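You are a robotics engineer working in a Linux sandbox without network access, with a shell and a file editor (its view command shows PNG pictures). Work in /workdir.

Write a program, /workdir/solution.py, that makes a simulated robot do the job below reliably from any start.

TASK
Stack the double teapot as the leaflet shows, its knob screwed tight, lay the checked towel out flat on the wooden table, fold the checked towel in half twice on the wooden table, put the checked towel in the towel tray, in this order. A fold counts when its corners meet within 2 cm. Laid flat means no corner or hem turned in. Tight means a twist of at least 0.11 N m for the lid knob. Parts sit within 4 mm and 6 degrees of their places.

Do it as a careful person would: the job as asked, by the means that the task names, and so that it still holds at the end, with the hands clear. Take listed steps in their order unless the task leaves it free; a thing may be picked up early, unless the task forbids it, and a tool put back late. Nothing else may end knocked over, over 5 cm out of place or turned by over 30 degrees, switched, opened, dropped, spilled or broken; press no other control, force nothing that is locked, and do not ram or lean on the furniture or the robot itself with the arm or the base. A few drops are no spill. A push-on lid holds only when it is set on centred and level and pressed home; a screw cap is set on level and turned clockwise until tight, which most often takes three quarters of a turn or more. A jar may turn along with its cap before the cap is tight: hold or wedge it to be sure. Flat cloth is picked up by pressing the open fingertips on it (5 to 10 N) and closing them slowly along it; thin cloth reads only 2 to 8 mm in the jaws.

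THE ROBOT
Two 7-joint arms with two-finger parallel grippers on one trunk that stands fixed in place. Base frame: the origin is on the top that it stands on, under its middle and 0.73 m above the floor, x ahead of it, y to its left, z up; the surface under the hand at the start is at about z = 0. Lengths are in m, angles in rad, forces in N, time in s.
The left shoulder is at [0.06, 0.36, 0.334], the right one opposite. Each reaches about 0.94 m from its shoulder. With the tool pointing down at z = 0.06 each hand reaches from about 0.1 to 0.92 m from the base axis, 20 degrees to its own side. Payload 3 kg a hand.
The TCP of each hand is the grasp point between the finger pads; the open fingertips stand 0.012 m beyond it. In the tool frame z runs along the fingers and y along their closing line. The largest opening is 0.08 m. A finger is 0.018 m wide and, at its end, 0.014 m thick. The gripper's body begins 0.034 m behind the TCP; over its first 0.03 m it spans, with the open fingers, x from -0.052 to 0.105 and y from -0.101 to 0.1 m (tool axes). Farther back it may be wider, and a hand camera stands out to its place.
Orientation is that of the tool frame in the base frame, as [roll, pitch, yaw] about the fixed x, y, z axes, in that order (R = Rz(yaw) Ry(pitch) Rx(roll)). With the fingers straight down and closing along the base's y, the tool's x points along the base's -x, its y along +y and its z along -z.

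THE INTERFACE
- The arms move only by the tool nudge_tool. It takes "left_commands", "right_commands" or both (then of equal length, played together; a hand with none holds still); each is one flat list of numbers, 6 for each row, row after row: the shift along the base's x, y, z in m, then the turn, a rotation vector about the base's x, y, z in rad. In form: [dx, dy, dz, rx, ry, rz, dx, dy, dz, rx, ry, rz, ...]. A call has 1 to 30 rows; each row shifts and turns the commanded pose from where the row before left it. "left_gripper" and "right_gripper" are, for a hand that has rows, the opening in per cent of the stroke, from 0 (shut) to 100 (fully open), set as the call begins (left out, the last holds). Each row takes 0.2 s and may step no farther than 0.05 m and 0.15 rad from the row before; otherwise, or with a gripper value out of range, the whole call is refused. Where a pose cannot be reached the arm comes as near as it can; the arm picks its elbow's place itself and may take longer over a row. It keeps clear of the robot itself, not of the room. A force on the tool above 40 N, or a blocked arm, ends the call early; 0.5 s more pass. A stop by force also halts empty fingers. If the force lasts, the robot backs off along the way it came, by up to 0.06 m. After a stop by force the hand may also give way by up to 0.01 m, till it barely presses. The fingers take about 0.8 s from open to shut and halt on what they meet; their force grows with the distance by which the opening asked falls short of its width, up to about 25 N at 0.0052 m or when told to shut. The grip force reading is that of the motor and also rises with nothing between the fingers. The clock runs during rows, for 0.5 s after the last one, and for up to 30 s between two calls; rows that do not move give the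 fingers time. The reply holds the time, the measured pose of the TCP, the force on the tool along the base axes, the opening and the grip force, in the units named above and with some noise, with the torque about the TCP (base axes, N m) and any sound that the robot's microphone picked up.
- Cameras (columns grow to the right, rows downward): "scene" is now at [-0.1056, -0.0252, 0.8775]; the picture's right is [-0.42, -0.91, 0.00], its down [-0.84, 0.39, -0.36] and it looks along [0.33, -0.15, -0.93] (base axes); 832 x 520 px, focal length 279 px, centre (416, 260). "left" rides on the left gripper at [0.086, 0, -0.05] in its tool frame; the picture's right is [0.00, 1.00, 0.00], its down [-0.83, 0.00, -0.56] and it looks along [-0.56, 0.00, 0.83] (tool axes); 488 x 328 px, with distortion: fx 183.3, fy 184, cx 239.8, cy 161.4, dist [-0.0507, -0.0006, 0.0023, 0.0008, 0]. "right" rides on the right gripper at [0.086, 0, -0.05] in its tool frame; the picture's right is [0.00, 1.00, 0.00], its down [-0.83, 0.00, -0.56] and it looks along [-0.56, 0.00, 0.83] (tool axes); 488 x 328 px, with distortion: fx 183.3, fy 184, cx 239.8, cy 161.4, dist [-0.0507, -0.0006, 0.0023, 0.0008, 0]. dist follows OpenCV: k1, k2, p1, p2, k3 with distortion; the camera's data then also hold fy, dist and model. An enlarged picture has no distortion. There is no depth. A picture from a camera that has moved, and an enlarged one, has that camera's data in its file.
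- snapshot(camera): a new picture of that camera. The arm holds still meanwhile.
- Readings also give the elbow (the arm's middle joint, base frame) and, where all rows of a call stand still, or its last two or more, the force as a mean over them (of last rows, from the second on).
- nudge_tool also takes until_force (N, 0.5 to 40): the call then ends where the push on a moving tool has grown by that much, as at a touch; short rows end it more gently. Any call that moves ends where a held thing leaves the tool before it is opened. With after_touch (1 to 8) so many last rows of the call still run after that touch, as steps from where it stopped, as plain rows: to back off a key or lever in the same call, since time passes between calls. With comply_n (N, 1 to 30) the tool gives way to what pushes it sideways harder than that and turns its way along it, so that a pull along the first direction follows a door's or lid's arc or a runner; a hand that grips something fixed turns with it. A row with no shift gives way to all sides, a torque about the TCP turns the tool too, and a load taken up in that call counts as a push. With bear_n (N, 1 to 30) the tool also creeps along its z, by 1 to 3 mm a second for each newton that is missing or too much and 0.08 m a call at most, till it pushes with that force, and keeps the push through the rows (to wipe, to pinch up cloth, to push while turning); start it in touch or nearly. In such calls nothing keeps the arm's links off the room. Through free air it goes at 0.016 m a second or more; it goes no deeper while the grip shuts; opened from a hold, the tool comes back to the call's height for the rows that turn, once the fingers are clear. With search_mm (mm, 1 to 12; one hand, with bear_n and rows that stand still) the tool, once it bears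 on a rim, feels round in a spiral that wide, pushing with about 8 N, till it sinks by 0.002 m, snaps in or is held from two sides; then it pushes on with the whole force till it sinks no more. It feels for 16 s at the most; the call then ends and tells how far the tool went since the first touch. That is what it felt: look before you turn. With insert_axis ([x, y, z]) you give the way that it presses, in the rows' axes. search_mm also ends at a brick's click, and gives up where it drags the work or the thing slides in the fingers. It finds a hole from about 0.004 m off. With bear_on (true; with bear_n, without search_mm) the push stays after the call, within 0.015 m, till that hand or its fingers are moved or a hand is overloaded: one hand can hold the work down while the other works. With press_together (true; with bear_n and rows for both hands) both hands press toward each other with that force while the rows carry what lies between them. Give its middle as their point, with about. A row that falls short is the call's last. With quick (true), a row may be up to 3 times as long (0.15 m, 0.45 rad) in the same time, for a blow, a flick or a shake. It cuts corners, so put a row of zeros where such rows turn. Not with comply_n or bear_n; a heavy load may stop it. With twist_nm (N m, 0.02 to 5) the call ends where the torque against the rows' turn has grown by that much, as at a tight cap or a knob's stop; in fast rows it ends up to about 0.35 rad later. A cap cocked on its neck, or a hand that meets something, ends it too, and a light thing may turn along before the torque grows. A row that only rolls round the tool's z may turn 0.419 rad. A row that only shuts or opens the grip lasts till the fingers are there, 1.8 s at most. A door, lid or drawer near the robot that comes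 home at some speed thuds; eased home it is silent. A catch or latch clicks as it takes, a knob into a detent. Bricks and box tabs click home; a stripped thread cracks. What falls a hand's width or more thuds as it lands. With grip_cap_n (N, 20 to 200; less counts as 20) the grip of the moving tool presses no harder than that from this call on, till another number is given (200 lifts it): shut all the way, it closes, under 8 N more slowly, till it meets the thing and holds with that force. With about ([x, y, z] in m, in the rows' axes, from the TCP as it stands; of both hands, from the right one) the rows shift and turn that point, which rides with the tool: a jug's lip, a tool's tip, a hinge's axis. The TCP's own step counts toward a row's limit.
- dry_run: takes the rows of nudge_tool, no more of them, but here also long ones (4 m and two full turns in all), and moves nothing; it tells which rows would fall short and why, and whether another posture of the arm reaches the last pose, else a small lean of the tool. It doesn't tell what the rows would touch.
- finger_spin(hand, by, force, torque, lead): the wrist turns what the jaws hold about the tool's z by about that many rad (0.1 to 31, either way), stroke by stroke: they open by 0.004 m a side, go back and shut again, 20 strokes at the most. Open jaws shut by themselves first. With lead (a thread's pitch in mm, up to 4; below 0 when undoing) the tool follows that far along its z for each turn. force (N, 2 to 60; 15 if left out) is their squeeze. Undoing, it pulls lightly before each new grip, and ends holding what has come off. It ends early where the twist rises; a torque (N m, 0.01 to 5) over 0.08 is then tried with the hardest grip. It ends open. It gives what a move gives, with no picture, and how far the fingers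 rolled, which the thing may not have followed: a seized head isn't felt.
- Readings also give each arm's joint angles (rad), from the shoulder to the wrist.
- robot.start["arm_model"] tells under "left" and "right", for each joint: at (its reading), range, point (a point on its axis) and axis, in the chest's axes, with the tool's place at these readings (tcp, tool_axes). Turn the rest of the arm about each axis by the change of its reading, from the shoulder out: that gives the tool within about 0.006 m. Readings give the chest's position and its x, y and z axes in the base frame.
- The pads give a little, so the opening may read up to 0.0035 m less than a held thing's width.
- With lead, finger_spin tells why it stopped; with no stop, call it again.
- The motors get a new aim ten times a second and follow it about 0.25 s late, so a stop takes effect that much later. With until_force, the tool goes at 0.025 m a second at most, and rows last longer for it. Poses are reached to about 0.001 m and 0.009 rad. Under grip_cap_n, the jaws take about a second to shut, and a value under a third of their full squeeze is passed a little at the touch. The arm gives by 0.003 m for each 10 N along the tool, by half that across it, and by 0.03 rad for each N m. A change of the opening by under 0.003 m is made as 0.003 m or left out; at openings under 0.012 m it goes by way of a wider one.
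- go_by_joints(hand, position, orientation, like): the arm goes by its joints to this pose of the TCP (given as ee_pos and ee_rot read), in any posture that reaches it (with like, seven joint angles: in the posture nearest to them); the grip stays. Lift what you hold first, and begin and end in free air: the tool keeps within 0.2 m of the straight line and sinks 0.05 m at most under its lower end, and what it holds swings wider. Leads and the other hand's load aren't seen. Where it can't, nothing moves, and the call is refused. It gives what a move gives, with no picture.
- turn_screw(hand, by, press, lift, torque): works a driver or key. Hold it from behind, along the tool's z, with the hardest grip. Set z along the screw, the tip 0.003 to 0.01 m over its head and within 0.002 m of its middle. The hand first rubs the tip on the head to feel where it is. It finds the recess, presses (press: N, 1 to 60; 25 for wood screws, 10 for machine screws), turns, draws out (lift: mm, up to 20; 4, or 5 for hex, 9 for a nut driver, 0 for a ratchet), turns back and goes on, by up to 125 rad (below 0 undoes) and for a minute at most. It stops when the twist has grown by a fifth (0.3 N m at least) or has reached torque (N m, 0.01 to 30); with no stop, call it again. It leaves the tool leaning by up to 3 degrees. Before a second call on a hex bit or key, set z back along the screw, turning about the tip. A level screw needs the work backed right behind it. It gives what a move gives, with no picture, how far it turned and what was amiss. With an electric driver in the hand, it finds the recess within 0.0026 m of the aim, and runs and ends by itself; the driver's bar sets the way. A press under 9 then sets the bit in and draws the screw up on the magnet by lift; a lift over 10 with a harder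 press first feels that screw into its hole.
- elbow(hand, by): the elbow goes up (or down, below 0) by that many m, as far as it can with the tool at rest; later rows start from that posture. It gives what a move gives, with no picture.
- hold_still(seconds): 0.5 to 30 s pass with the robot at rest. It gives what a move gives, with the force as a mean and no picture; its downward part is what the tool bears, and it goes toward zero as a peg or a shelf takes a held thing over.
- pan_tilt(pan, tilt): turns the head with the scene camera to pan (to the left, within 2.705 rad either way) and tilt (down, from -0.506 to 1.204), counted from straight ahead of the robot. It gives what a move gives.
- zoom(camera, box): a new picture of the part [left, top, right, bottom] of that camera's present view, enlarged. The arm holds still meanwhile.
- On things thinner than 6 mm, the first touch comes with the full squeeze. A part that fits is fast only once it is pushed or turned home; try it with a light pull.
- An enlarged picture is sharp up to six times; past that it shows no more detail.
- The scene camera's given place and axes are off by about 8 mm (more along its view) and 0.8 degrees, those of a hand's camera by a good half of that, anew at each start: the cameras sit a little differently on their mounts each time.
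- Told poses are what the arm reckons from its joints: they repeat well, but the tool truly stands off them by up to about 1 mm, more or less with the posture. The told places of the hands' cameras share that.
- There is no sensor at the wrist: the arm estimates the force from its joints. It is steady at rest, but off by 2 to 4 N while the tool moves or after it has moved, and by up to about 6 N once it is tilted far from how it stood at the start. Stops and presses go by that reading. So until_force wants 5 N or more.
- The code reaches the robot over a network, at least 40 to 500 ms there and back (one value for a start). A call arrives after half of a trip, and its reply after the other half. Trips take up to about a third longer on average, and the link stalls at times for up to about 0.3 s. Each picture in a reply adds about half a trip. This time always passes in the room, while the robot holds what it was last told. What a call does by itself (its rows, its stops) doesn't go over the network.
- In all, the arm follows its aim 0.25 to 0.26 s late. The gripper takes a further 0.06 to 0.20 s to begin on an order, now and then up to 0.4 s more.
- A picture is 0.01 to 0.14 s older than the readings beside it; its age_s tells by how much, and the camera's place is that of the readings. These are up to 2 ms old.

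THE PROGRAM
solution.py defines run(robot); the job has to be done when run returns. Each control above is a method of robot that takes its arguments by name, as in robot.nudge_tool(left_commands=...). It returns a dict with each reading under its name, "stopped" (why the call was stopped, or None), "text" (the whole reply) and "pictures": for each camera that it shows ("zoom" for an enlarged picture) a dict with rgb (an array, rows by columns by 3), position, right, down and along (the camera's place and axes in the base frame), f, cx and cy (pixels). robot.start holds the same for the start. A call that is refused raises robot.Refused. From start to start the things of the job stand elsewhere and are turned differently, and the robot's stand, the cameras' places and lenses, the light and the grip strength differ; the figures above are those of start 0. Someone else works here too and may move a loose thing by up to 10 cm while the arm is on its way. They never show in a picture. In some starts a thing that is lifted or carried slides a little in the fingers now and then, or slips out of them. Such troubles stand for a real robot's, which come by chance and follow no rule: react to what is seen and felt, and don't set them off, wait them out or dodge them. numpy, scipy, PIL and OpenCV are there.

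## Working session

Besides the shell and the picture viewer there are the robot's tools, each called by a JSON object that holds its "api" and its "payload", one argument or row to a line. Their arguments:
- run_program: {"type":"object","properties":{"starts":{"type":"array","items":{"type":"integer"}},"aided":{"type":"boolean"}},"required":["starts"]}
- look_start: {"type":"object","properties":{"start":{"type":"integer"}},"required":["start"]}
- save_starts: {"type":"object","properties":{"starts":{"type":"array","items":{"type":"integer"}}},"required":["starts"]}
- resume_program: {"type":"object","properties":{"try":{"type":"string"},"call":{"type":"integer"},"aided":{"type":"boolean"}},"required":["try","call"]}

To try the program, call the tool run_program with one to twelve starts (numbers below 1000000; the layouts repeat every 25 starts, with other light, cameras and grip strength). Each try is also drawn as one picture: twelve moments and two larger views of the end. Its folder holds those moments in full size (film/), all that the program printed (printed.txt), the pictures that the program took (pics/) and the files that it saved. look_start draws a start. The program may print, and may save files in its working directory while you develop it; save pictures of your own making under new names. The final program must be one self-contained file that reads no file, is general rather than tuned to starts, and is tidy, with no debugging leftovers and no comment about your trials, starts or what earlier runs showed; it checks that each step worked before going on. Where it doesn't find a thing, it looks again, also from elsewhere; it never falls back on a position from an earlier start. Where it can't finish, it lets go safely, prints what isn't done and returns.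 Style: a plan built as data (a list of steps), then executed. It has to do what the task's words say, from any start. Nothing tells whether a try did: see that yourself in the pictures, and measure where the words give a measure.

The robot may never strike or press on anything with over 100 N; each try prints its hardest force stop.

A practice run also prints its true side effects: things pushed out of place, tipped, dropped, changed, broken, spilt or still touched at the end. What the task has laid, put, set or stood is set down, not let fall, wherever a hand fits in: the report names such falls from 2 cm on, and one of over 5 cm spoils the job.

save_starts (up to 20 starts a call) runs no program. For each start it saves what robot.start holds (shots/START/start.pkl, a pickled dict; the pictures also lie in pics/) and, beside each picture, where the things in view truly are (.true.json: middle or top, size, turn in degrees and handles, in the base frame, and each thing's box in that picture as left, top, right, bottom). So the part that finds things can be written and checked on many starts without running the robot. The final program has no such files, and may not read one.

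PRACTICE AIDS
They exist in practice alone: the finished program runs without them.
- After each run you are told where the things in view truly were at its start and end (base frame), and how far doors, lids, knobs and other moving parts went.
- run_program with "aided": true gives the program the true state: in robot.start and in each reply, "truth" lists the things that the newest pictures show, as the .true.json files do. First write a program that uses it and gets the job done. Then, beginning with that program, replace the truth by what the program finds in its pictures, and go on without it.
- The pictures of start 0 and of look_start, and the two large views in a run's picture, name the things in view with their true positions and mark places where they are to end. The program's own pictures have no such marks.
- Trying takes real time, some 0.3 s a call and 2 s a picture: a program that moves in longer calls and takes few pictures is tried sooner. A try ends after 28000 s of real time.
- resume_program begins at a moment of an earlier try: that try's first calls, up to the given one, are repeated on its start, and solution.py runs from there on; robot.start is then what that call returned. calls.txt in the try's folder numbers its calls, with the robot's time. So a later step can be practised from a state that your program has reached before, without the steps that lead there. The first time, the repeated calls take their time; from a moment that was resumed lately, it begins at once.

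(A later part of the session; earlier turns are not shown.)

View /workdir/pics/m0.png

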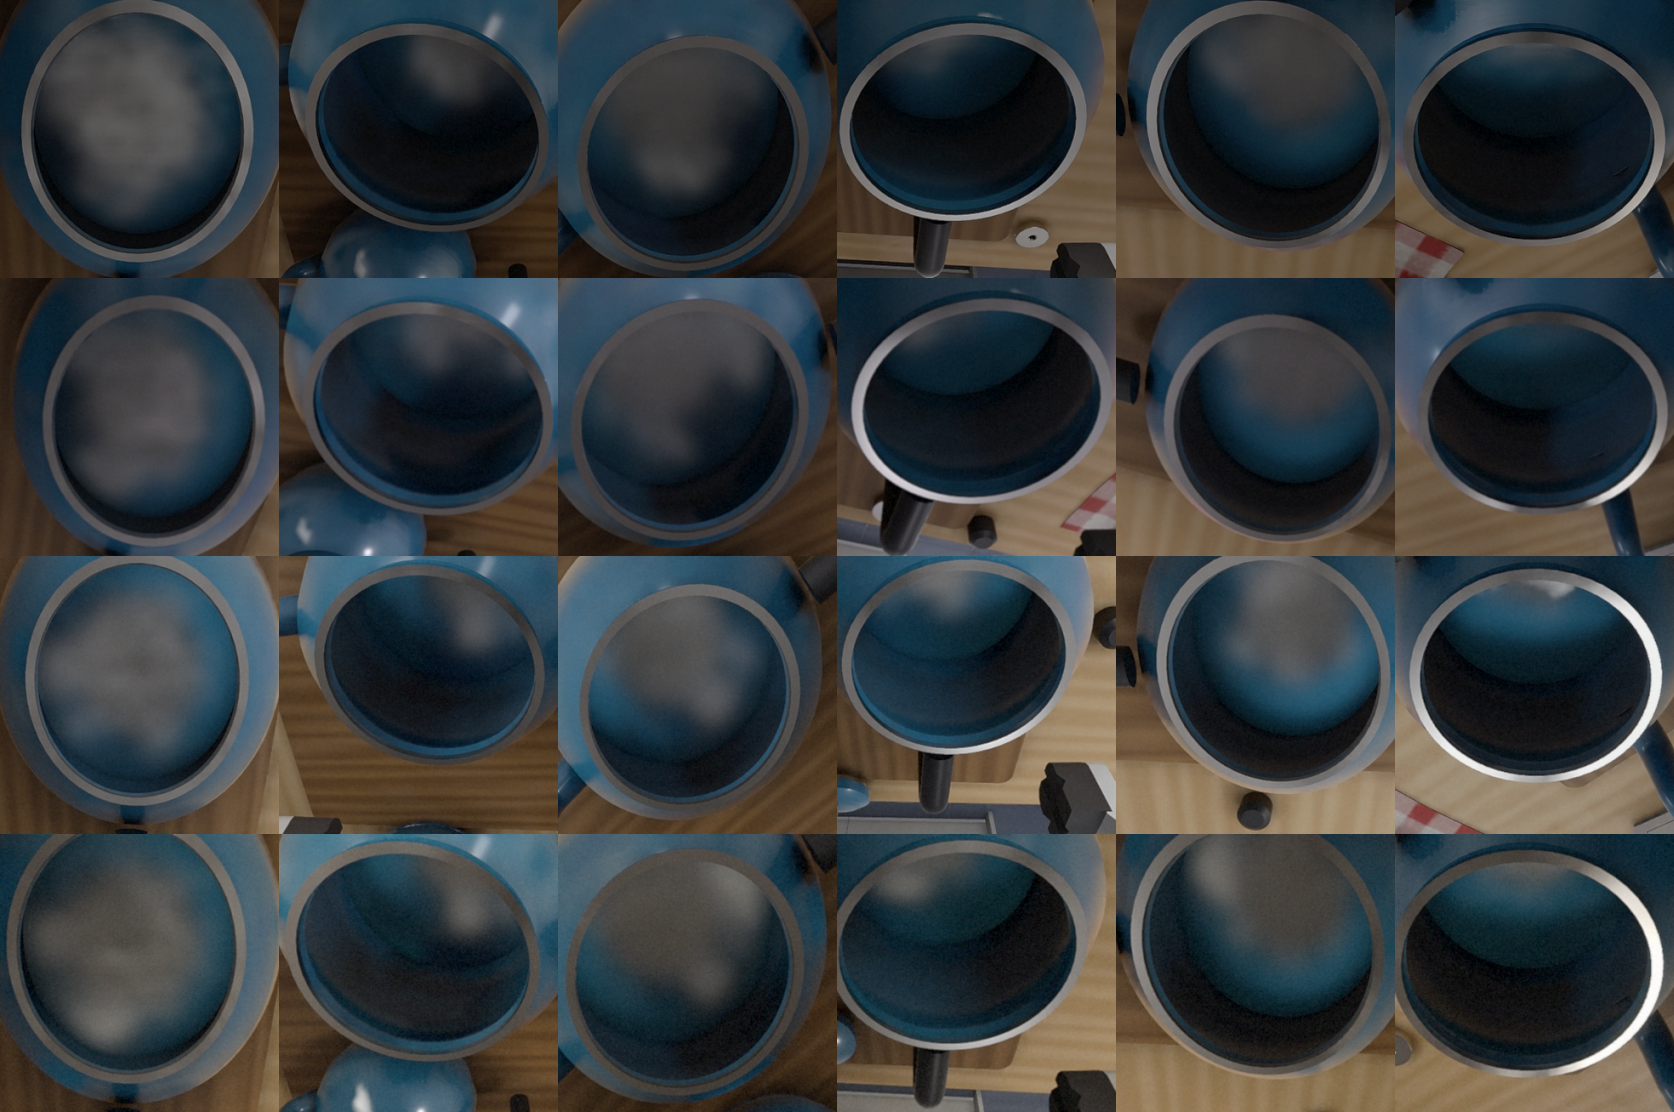

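View /workdir/pics/m1.png

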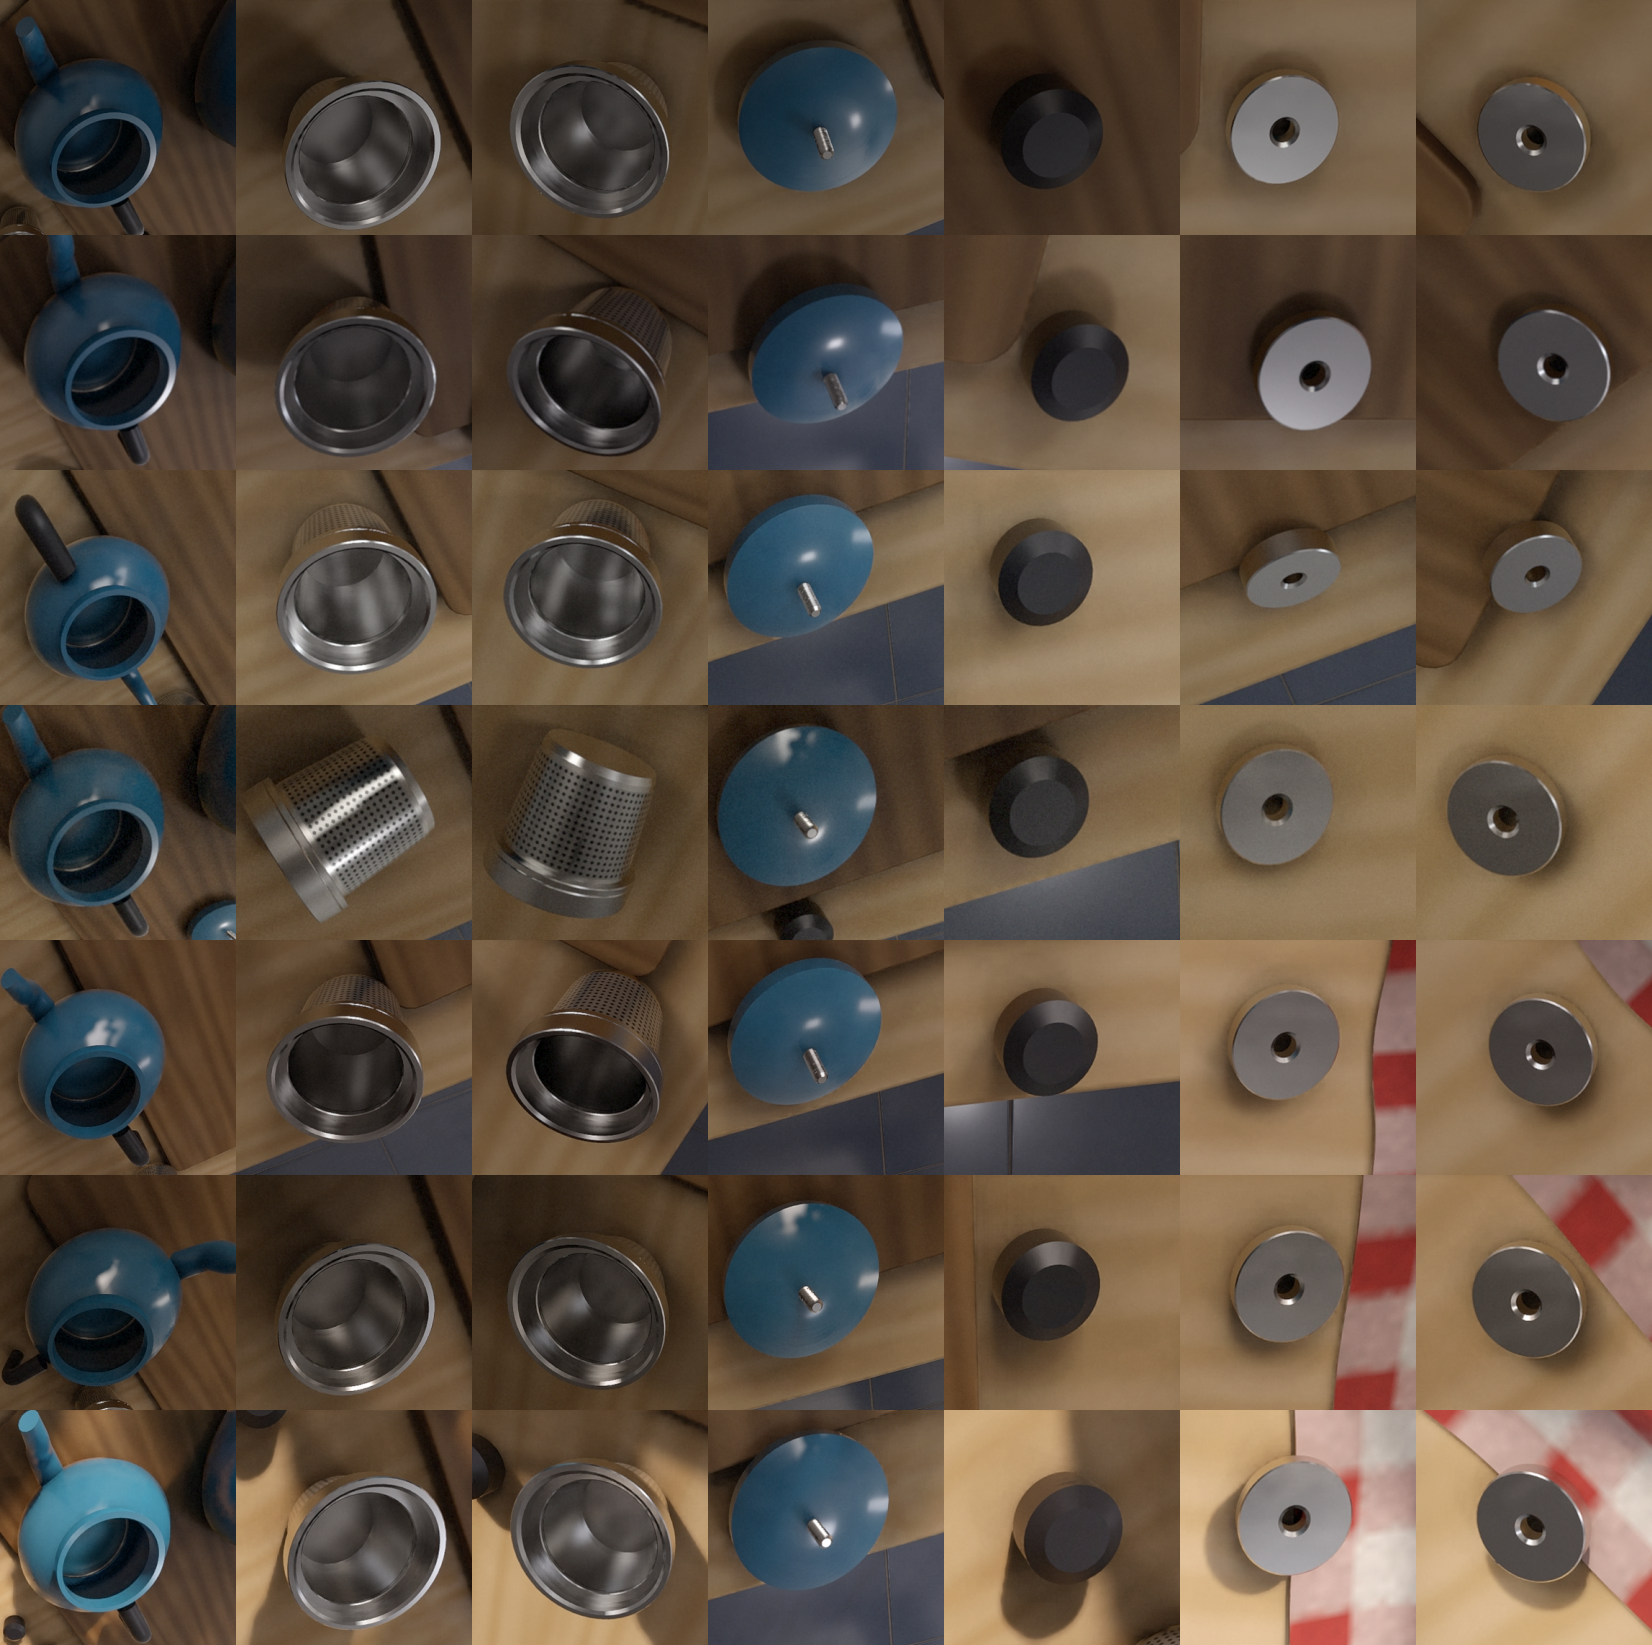

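```bash
cd /workdir && ls && cat mk && cat src/a_geom.py src/b_arm.py src/c_view.py
```

```text
__pycache__
dev
mk
pics
runs
shots
solution.py
src
start0
tab.txt
#!/bin/bash
# mk [extra]: build solution.py from src (and an experiment)
cd /workdir; cat src/[a-y]_*.py ${1:-src/z_plan.py} > solution.py; python -m py_compile solution.py
import itertools
from collections import namedtuple

import cv2
import numpy as np
from scipy.optimize import least_squares
from scipy.spatial.transform import Rotation

# ---------------------------------------------------------------- geometry

UP = np.array([0.0, 0.0, 1.0])
Pose = namedtuple("Pose", "p R")
rad = np.radians


class Trouble(Exception):
    """A step did not work out and may be tried again."""


def norm(v):
    return np.linalg.norm(v, axis=-1)


def unit(v):
    v = np.asarray(v, float)
    return v / np.maximum(norm(v), 1e-12)[..., None]


def wrap(angle):
    return (angle + np.pi) % (2 * np.pi) - np.pi


def heading(angle):
    angle = np.asarray(angle, float)
    return np.stack([np.cos(angle), np.sin(angle), 0 * angle], -1)


def bearing(v):
    return np.arctan2(v[..., 1], v[..., 0])


def at_height(p, z):
    return np.array([p[0], p[1], z])


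def turn(rotvec):
    return Rotation.from_rotvec(rotvec).as_matrix()


def rotvec(R):
    return Rotation.from_matrix(R).as_rotvec()


def angle_between(a, b):
    return np.arctan2(norm(np.cross(a, b)), np.dot(a, b))


def swing(a, b):
    """The least rotation that takes direction a to direction b."""
    return turn(unit(np.cross(a, b)) * angle_between(a, b))


def tool_rot(yaw, pointing=-UP):
    """Tool axes with the camera side toward yaw, leaned so that the fingers point as given."""
    c, s = np.cos(yaw), np.sin(yaw)
    return swing(-UP, pointing) @ np.array([[c, s, 0], [s, -c, 0], [0, 0, -1.0]])


def tool_yaw(R):
    return bearing(swing(R[:, 2], -UP) @ R[:, 0])


def compose(a, b):
    return Pose(a.p + a.R @ b.p, a.R @ b.R)


def inverse(a):
    return Pose(-a.R.T @ a.p, a.R.T)


def shifted(pose, by):
    return Pose(pose.p + by, pose.R)


def carry(pose, points):
    return pose.p + np.asarray(points) @ pose.R.T


# ---------------------------------------------------------------- arms

UPPER_ARM, FOREARM, WRIST_BACK, WRIST_SIDE = 0.3266, 0.3928, 0.207, 0.088
STROKE = 0.08


class Rig:
    """The robot with its latest readings."""

    def __init__(self, robot):
        self.robot = robot
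        self.state = dict(robot.start)
        self.left, self.right = Arm(self, "left", rad(135)), Arm(self, "right", rad(225))

    def call(self, control, **arguments):
        reply = getattr(self.robot, control)(**arguments)
        self.state.update(reply)
        return reply

    def play(self, rows, gap=None, **options):
        """Plays rows, given by arm. Tells whether a stop that was asked for ended them."""
        count = len(next(iter(rows.values())))
        for part in np.array_split(np.arange(count), (count + 29) // 30):
            arguments = dict(options)
            for arm, own in rows.items():
                arguments[arm.name + "_commands"] = np.asarray(own, float)[part].ravel().tolist()
                if gap is not None:
                    arguments[arm.name + "_gripper"] = float(np.clip(100 * gap / STROKE, 0, 100))
            stopped = self.call("nudge_tool", **arguments)["stopped"]
            if stopped and ("as was asked" in stopped or "by the amount" in stopped):
                return True
            if stopped:
                raise Trouble(stopped)
        return False

    def follow(self, paths, speed=0.22, **options):
        """Moves arms together through their poses, easing in and out at each."""
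        rows = {arm: [] for arm in paths}
        last = {arm: arm.pose for arm in paths}
        for goals in zip(*paths.values()):
            legs = {arm: arm.leg(last[arm], goal) for arm, goal in zip(paths, goals)}
            for arm, own in paced(legs, speed).items():
                rows[arm] += own
            last = dict(zip(paths, goals))
        return self.play(rows, **options)


def row_between(a, b):
    return np.r_[b.p - a.p, rotvec(b.R @ a.R.T)]


def paced(legs, speed):
    """Rows for legs (functions from 0..1 to poses) that start and end slowly."""
    effort = 0.0
    for leg in legs.values():
        poses = [leg(u) for u in np.linspace(0, 1, 9)]
        steps = np.array([row_between(a, b) for a, b in zip(poses, poses[1:])])
        effort = max(effort, 8 * norm(steps[:, :3]).max() / (0.2 * speed), 8 * norm(steps[:, 3:]).max() / 0.14)
    for count in itertools.count(1):
        shares = np.minimum(0.5 * np.minimum(np.arange(1, count + 1), np.arange(count, 0, -1)), 1.0)
        if shares.sum() >= effort:
            break
    marks = np.r_[0, np.cumsum(shares) / shares.sum()]
    poses = {arm: [leg(u) for u in marks] for arm, leg in legs.items()}
    return {arm: [row_between(a, b) for a, b in zip(own, own[1:])] for arm, own in poses.items()}


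class Arm:
    def __init__(self, rig, name, middle_yaw):
        self.rig, self.name, self.middle_yaw = rig, name, middle_yaw
        self.shoulder = np.array(rig.state["chest position"]) + rig.state["arm_model"][name]["point"][0]
        self.mount = np.zeros(6)

    def reading(self, key):
        return np.array(self.rig.state[self.name + "_" + key], float)

    @property
    def pose(self):
        return Pose(self.reading("ee_pos"), Rotation.from_euler("xyz", self.reading("ee_rot")).as_matrix())

    @property
    def gap(self):
        return float(self.reading("finger_gap"))

    def azimuth(self, p):
        return bearing(p - self.shoulder)

    def radius(self, p):
        return norm((p - self.shoulder)[:2])

    def roll(self, pose):
        """How far the last joint stands from the middle of its range."""
        return wrap(tool_yaw(pose.R) - self.azimuth(pose.p) - self.middle_yaw)

    def joints(self, pose):
        """Elbow and wrist for a pose, and how far the wrist is from the shoulder."""
        outward = unit(np.cross(pose.R[:, 2], heading(self.azimuth(pose.p) - np.pi / 2))) * -1
        wrist = pose.p - WRIST_BACK * pose.R[:, 2] - WRIST_SIDE * outward
        span, along = norm(wrist - self.shoulder), unit(wrist - self.shoulder)
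        run = min((UPPER_ARM ** 2 - FOREARM ** 2 + span ** 2) / (2 * span), UPPER_ARM)
        rise = np.sqrt(max(UPPER_ARM ** 2 - run ** 2, 0))
        return self.shoulder + run * along + rise * unit(UP - along[2] * along), wrist, span

    def reaches(self, pose):
        return 0.225 < self.joints(pose)[2] < 0.712 and abs(self.roll(pose)) < rad(152)

    def leg(self, a, b):
        """The way between two poses: straight if short, else round the shoulder."""
        start, sweep = self.azimuth(a.p), wrap(self.azimuth(b.p) - self.azimuth(a.p))
        yaw, spin = tool_yaw(a.R), sweep + self.roll(b) - self.roll(a)
        near = min(self.radius(a.p), self.radius(b.p))
        curved = self.radius((a.p + b.p) / 2) < min(near, 0.36) - 0.01

        def pose_at(u):
            p = a.p + u * (b.p - a.p)
            if curved:
                reach = self.radius(a.p) + u * (self.radius(b.p) - self.radius(a.p))
                p = at_height(self.shoulder + reach * heading(start + u * sweep), p[2])
            return Pose(p, tool_rot(yaw + u * spin, unit((1 - u) * a.R[:, 2] + u * b.R[:, 2])))

        return pose_at

    def go(self, *poses, **options):
        return self.rig.follow({self: poses}, **options)

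    def nudge(self, by, count=1, spin=0.0, rest=0, **options):
        rows = [np.r_[np.asarray(by) / count, UP * spin / count]] * count + [np.zeros(6)] * rest
        return self.rig.play({self: rows}, **options)

    def set_gap(self, gap):
        self.nudge(0 * UP, gap=gap)
        return self.gap


# ---------------------------------------------------------------- cameras

HAND_CAMERA = Pose(np.array([0.086, 0.0, -0.05]), np.array([[0, -0.8275, -0.5615], [1, 0, 0], [0, -0.5615, 0.8275]]))


def hand_pixels(tool, points):
    """Where points fall in the plain picture of a hand camera."""
    local = carry(inverse(compose(tool, HAND_CAMERA)), points)
    xy = local[:, :2] / np.maximum(local[:, 2:], 1e-3)
    return 183.6 * xy * (1 - 0.05 * np.minimum((xy ** 2).sum(1, keepdims=True), 3)) + [240, 162]


def zoom(arm, points):
    """An enlarged picture of the points by the arm's camera."""
    pixels = np.clip(hand_pixels(arm.pose, points), 0, [488, 328])
    middle, size = (pixels.min(0) + pixels.max(0)) / 2, np.ptp(pixels, axis=0)
    half = np.array([244, 164]) * np.clip(max(size / [488, 328]), 1 / 6, 1)
    middle = np.clip(middle, half, [488, 328] - half)
    box = [int(round(v)) for v in np.r_[middle - half, middle + half]]
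    return arm.rig.call("zoom", camera=arm.name, box=box)["pictures"]["zoom"]
```

```bash
cd /workdir && cat dev/data.py && cat dev/x_gather.py && cat dev/truth.py
```

```text
import json,glob,cv2,numpy as np,sys
sys.path[:0]=['/workdir','/workdir/dev']
from truth import truth
def pic(f):
    P=json.load(open(f[:-4]+'.json')); P['rgb']=cv2.imread(f)[:,:,::-1].copy(); return P
def load(s,run='020'):
    fs=sorted(glob.glob(f'/workdir/runs/{run}_start{s}/pics/*_zoom.png')); P=[pic(f) for f in fs]
    D=dict(wide=P[0],tiles=P[1:5],all=P[5],towel=P[-2],tray=P[-1]); rest=P[6:-2]
    if len(rest)==17: D['leaflet']=rest[0]; rest=rest[1:]
    assert len(rest)==16,len(rest)
    D['cal']=rest[:6]
    for i,n in enumerate(('teapot','strainer','lid','knob','collar')): D[n]=rest[6+2*i:8+2*i]
    T=truth(s%25); D['T']={k:T[v] for k,v in dict(kettle='enamel kettle',teapot='enamel teapot',strainer='tea strainer',lid='teapot lid',knob='lid knob',collar='knob collar',board='drying board',tray='towel tray',table='wooden table',towel='checked towel',leaflet='teapot leaflet').items() if v in T}
    return D
def mont(ims,cols,out='/workdir/pics/m0.png',sc=1,g=1):
    ims=[cv2.resize(i,None,fx=sc,fy=sc,interpolation=cv2.INTER_AREA if sc<1 else cv2.INTER_CUBIC) for i in ims]
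    H=max(i.shape[0] for i in ims); W=max(i.shape[1] for i in ims)
    ims=[cv2.copyMakeBorder(i if i.ndim==3 else np.dstack([i]*3),0,H-i.shape[0],0,W-i.shape[1],cv2.BORDER_CONSTANT) for i in ims]
    while len(ims)%cols: ims.append(0*ims[0])
    M=np.vstack([np.hstack(ims[i:i+cols]) for i in range(0,len(ims),cols)])
    cv2.imwrite(out,(255*(M/255.)**g).astype(np.uint8)[:,:,::-1])
import pickle
def ball(c,r): return np.asarray(c)+r*np.vstack([np.eye(3),-np.eye(3),unit(np.array(list(itertools.product((1,-1),repeat=3))))])
def run(robot):
    rig=Rig(robot); R,L=rig.right,rig.left; T={}; data=[]
    def note():
        for t in rig.state.get('truth') or []: T[t['name']]=t
    def shot(tag,pts):
        P=zoom(R,pts); note(); data.append((tag,R.pose,P,{t['name']:t for t in rig.state.get('truth') or []}))
    note()
    wide=Pose(R.shoulder*[1,1,0]+0.5*heading(rad(15))+0.47*UP,tool_rot(rad(205),unit(-UP-0.2*heading(rad(15)))))
    park=Pose(np.array([0.46,0.36,0.38]),tool_rot(rad(180)))
    rig.follow({R:[Pose(at_height(R.pose.p,0.42),R.pose.R),wide],L:[Pose(at_height(L.pose.p,0.38),L.pose.R),park]})
    P=rig.call('zoom',camera='right',box=[0,0,488,328])['pictures']['zoom']; note(); data.append(('wide',R.pose,P,dict(T)))
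    K=np.array(T['enamel kettle']['centre']); sy=rad(T['wooden table']['yaw']-90); s=heading(sy); t=heading(sy-np.pi/2)
    C=at_height(K+0.05*t+0.07*s,0)
    top=Pose(C+0.44*UP-0.03*s,tool_rot(sy+np.pi,unit(-UP-0.2*s)))
    while not R.reaches(top): top=shifted(top,-0.01*heading(R.azimuth(top.p)))
    R.go(top)
    for a in (-1,1):
        for b in (-1,1):
            c=C+0.17*a*t+0.11*b*s; shot('tile',[c+0.185*i*t+0.125*j*s for i in(1,-1) for j in (1,-1)])
    shot('all',[C+0.4*i*t+0.26*j*s for i in(1,-1) for j in (1,-1)])
    if 'teapot leaflet' in T:
        c=np.array(T['teapot leaflet']['centre']); shot('leaflet',[c+0.22*i*t+j for i in (1,-1) for j in (0.1*s-0.13*UP,0.13*UP)])
    K=np.array(T['enamel kettle']['centre']); az=R.azimuth(K)
    for yaw,z,fw,side in ((225,0.30,0.06,0),(135,0.20,0.0,0.03),(90,0.27,0.03,-0.03),(225,0.17,0.0,-0.02),(315,0.22,0.04,0.02),(360,0.2,-0.01,0)):
        Rr=tool_rot(az+rad(yaw)); R.go(Pose(at_height(K,z)-fw*Rr[:,0]+side*Rr[:,1],Rr)); shot('cal',ball(at_height(K,0.11),0.052))
    R.go(Pose(at_height(K,0.2),tool_rot(az+rad(200))))
    for n,r in (('enamel teapot',0.075),('tea strainer',0.05),('teapot lid',0.045),('lid knob',0.03),('knob collar',0.03)):
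        if n not in T: print('no',n); continue
        for side in (1,-1):
            X=np.array(T[n]['centre']); Rr=tool_rot(R.azimuth(X)+np.pi+0.3*side); p=Pose(at_height(X,0.165)-0.03*Rr[:,0]-0.055*side*Rr[:,1],Rr)
            while not R.reaches(p): p=shifted(p,-0.01*heading(R.azimuth(p.p)))
            R.go(p); shot(n,ball(X,r))
    X=np.array(T['checked towel']['centre']); R.go(Pose(at_height(R.pose.p,0.25),R.pose.R),Pose(at_height(X,0.42)+0.02*s,tool_rot(sy+np.pi,unit(-UP-0.2*s))))
    shot('towel',[X+0.24*i*t+0.22*j*s for i in(1,-1) for j in (1,-1)])
    X=np.array(T['towel tray'].get('centre',T['towel tray'].get('top'))); shot('tray',ball(X,0.17))
    P=rig.call('snapshot',camera='scene')['pictures']['scene']; note(); data.append(('scene',R.pose,P,dict(T)))
    R.set_gap(0); print(R.reading('finger_force'))
    pickle.dump(data,open('data.pkl','wb'))
import json,pickle,numpy as np
def truth(s):
    T={}
    for c in ['left','right','scene']:
        for t in json.load(open(f'/workdir/shots/{s}/pics/000_{c}.true.json'))['things']: T[t['name']]=t
    if 'drying board' not in T:
        k=T['enamel kettle']; B={2:(0.424,-0.586,90),3:(0.667,-0.374,134),14:(0.661,-0.360,140),22:(0.634,-0.409,136)}[s]
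        T['drying board']=dict(centre=[B[0],B[1],0.005],size=[0.29,0.32,0.01],yaw=B[2])
    if 'teapot leaflet' not in T: T['teapot leaflet']=dict(centre=[0.1,-0.71,0.133],size=[0.42,0.193,0.265],yaw=90)
    return T
def start(s): return pickle.load(open(f'/workdir/shots/{s}/start.pkl','rb'))
def rect(t):
    c=np.array(t.get('centre',t.get('top'))[:2]); a=np.radians(t['yaw']); u=np.array([np.cos(a),np.sin(a)]); v=np.array([-u[1],u[0]])
    return np.array([c+u*t['size'][0]/2*i+v*t['size'][1]/2*j for i,j in ((1,1),(1,-1),(-1,-1),(-1,1))])
```

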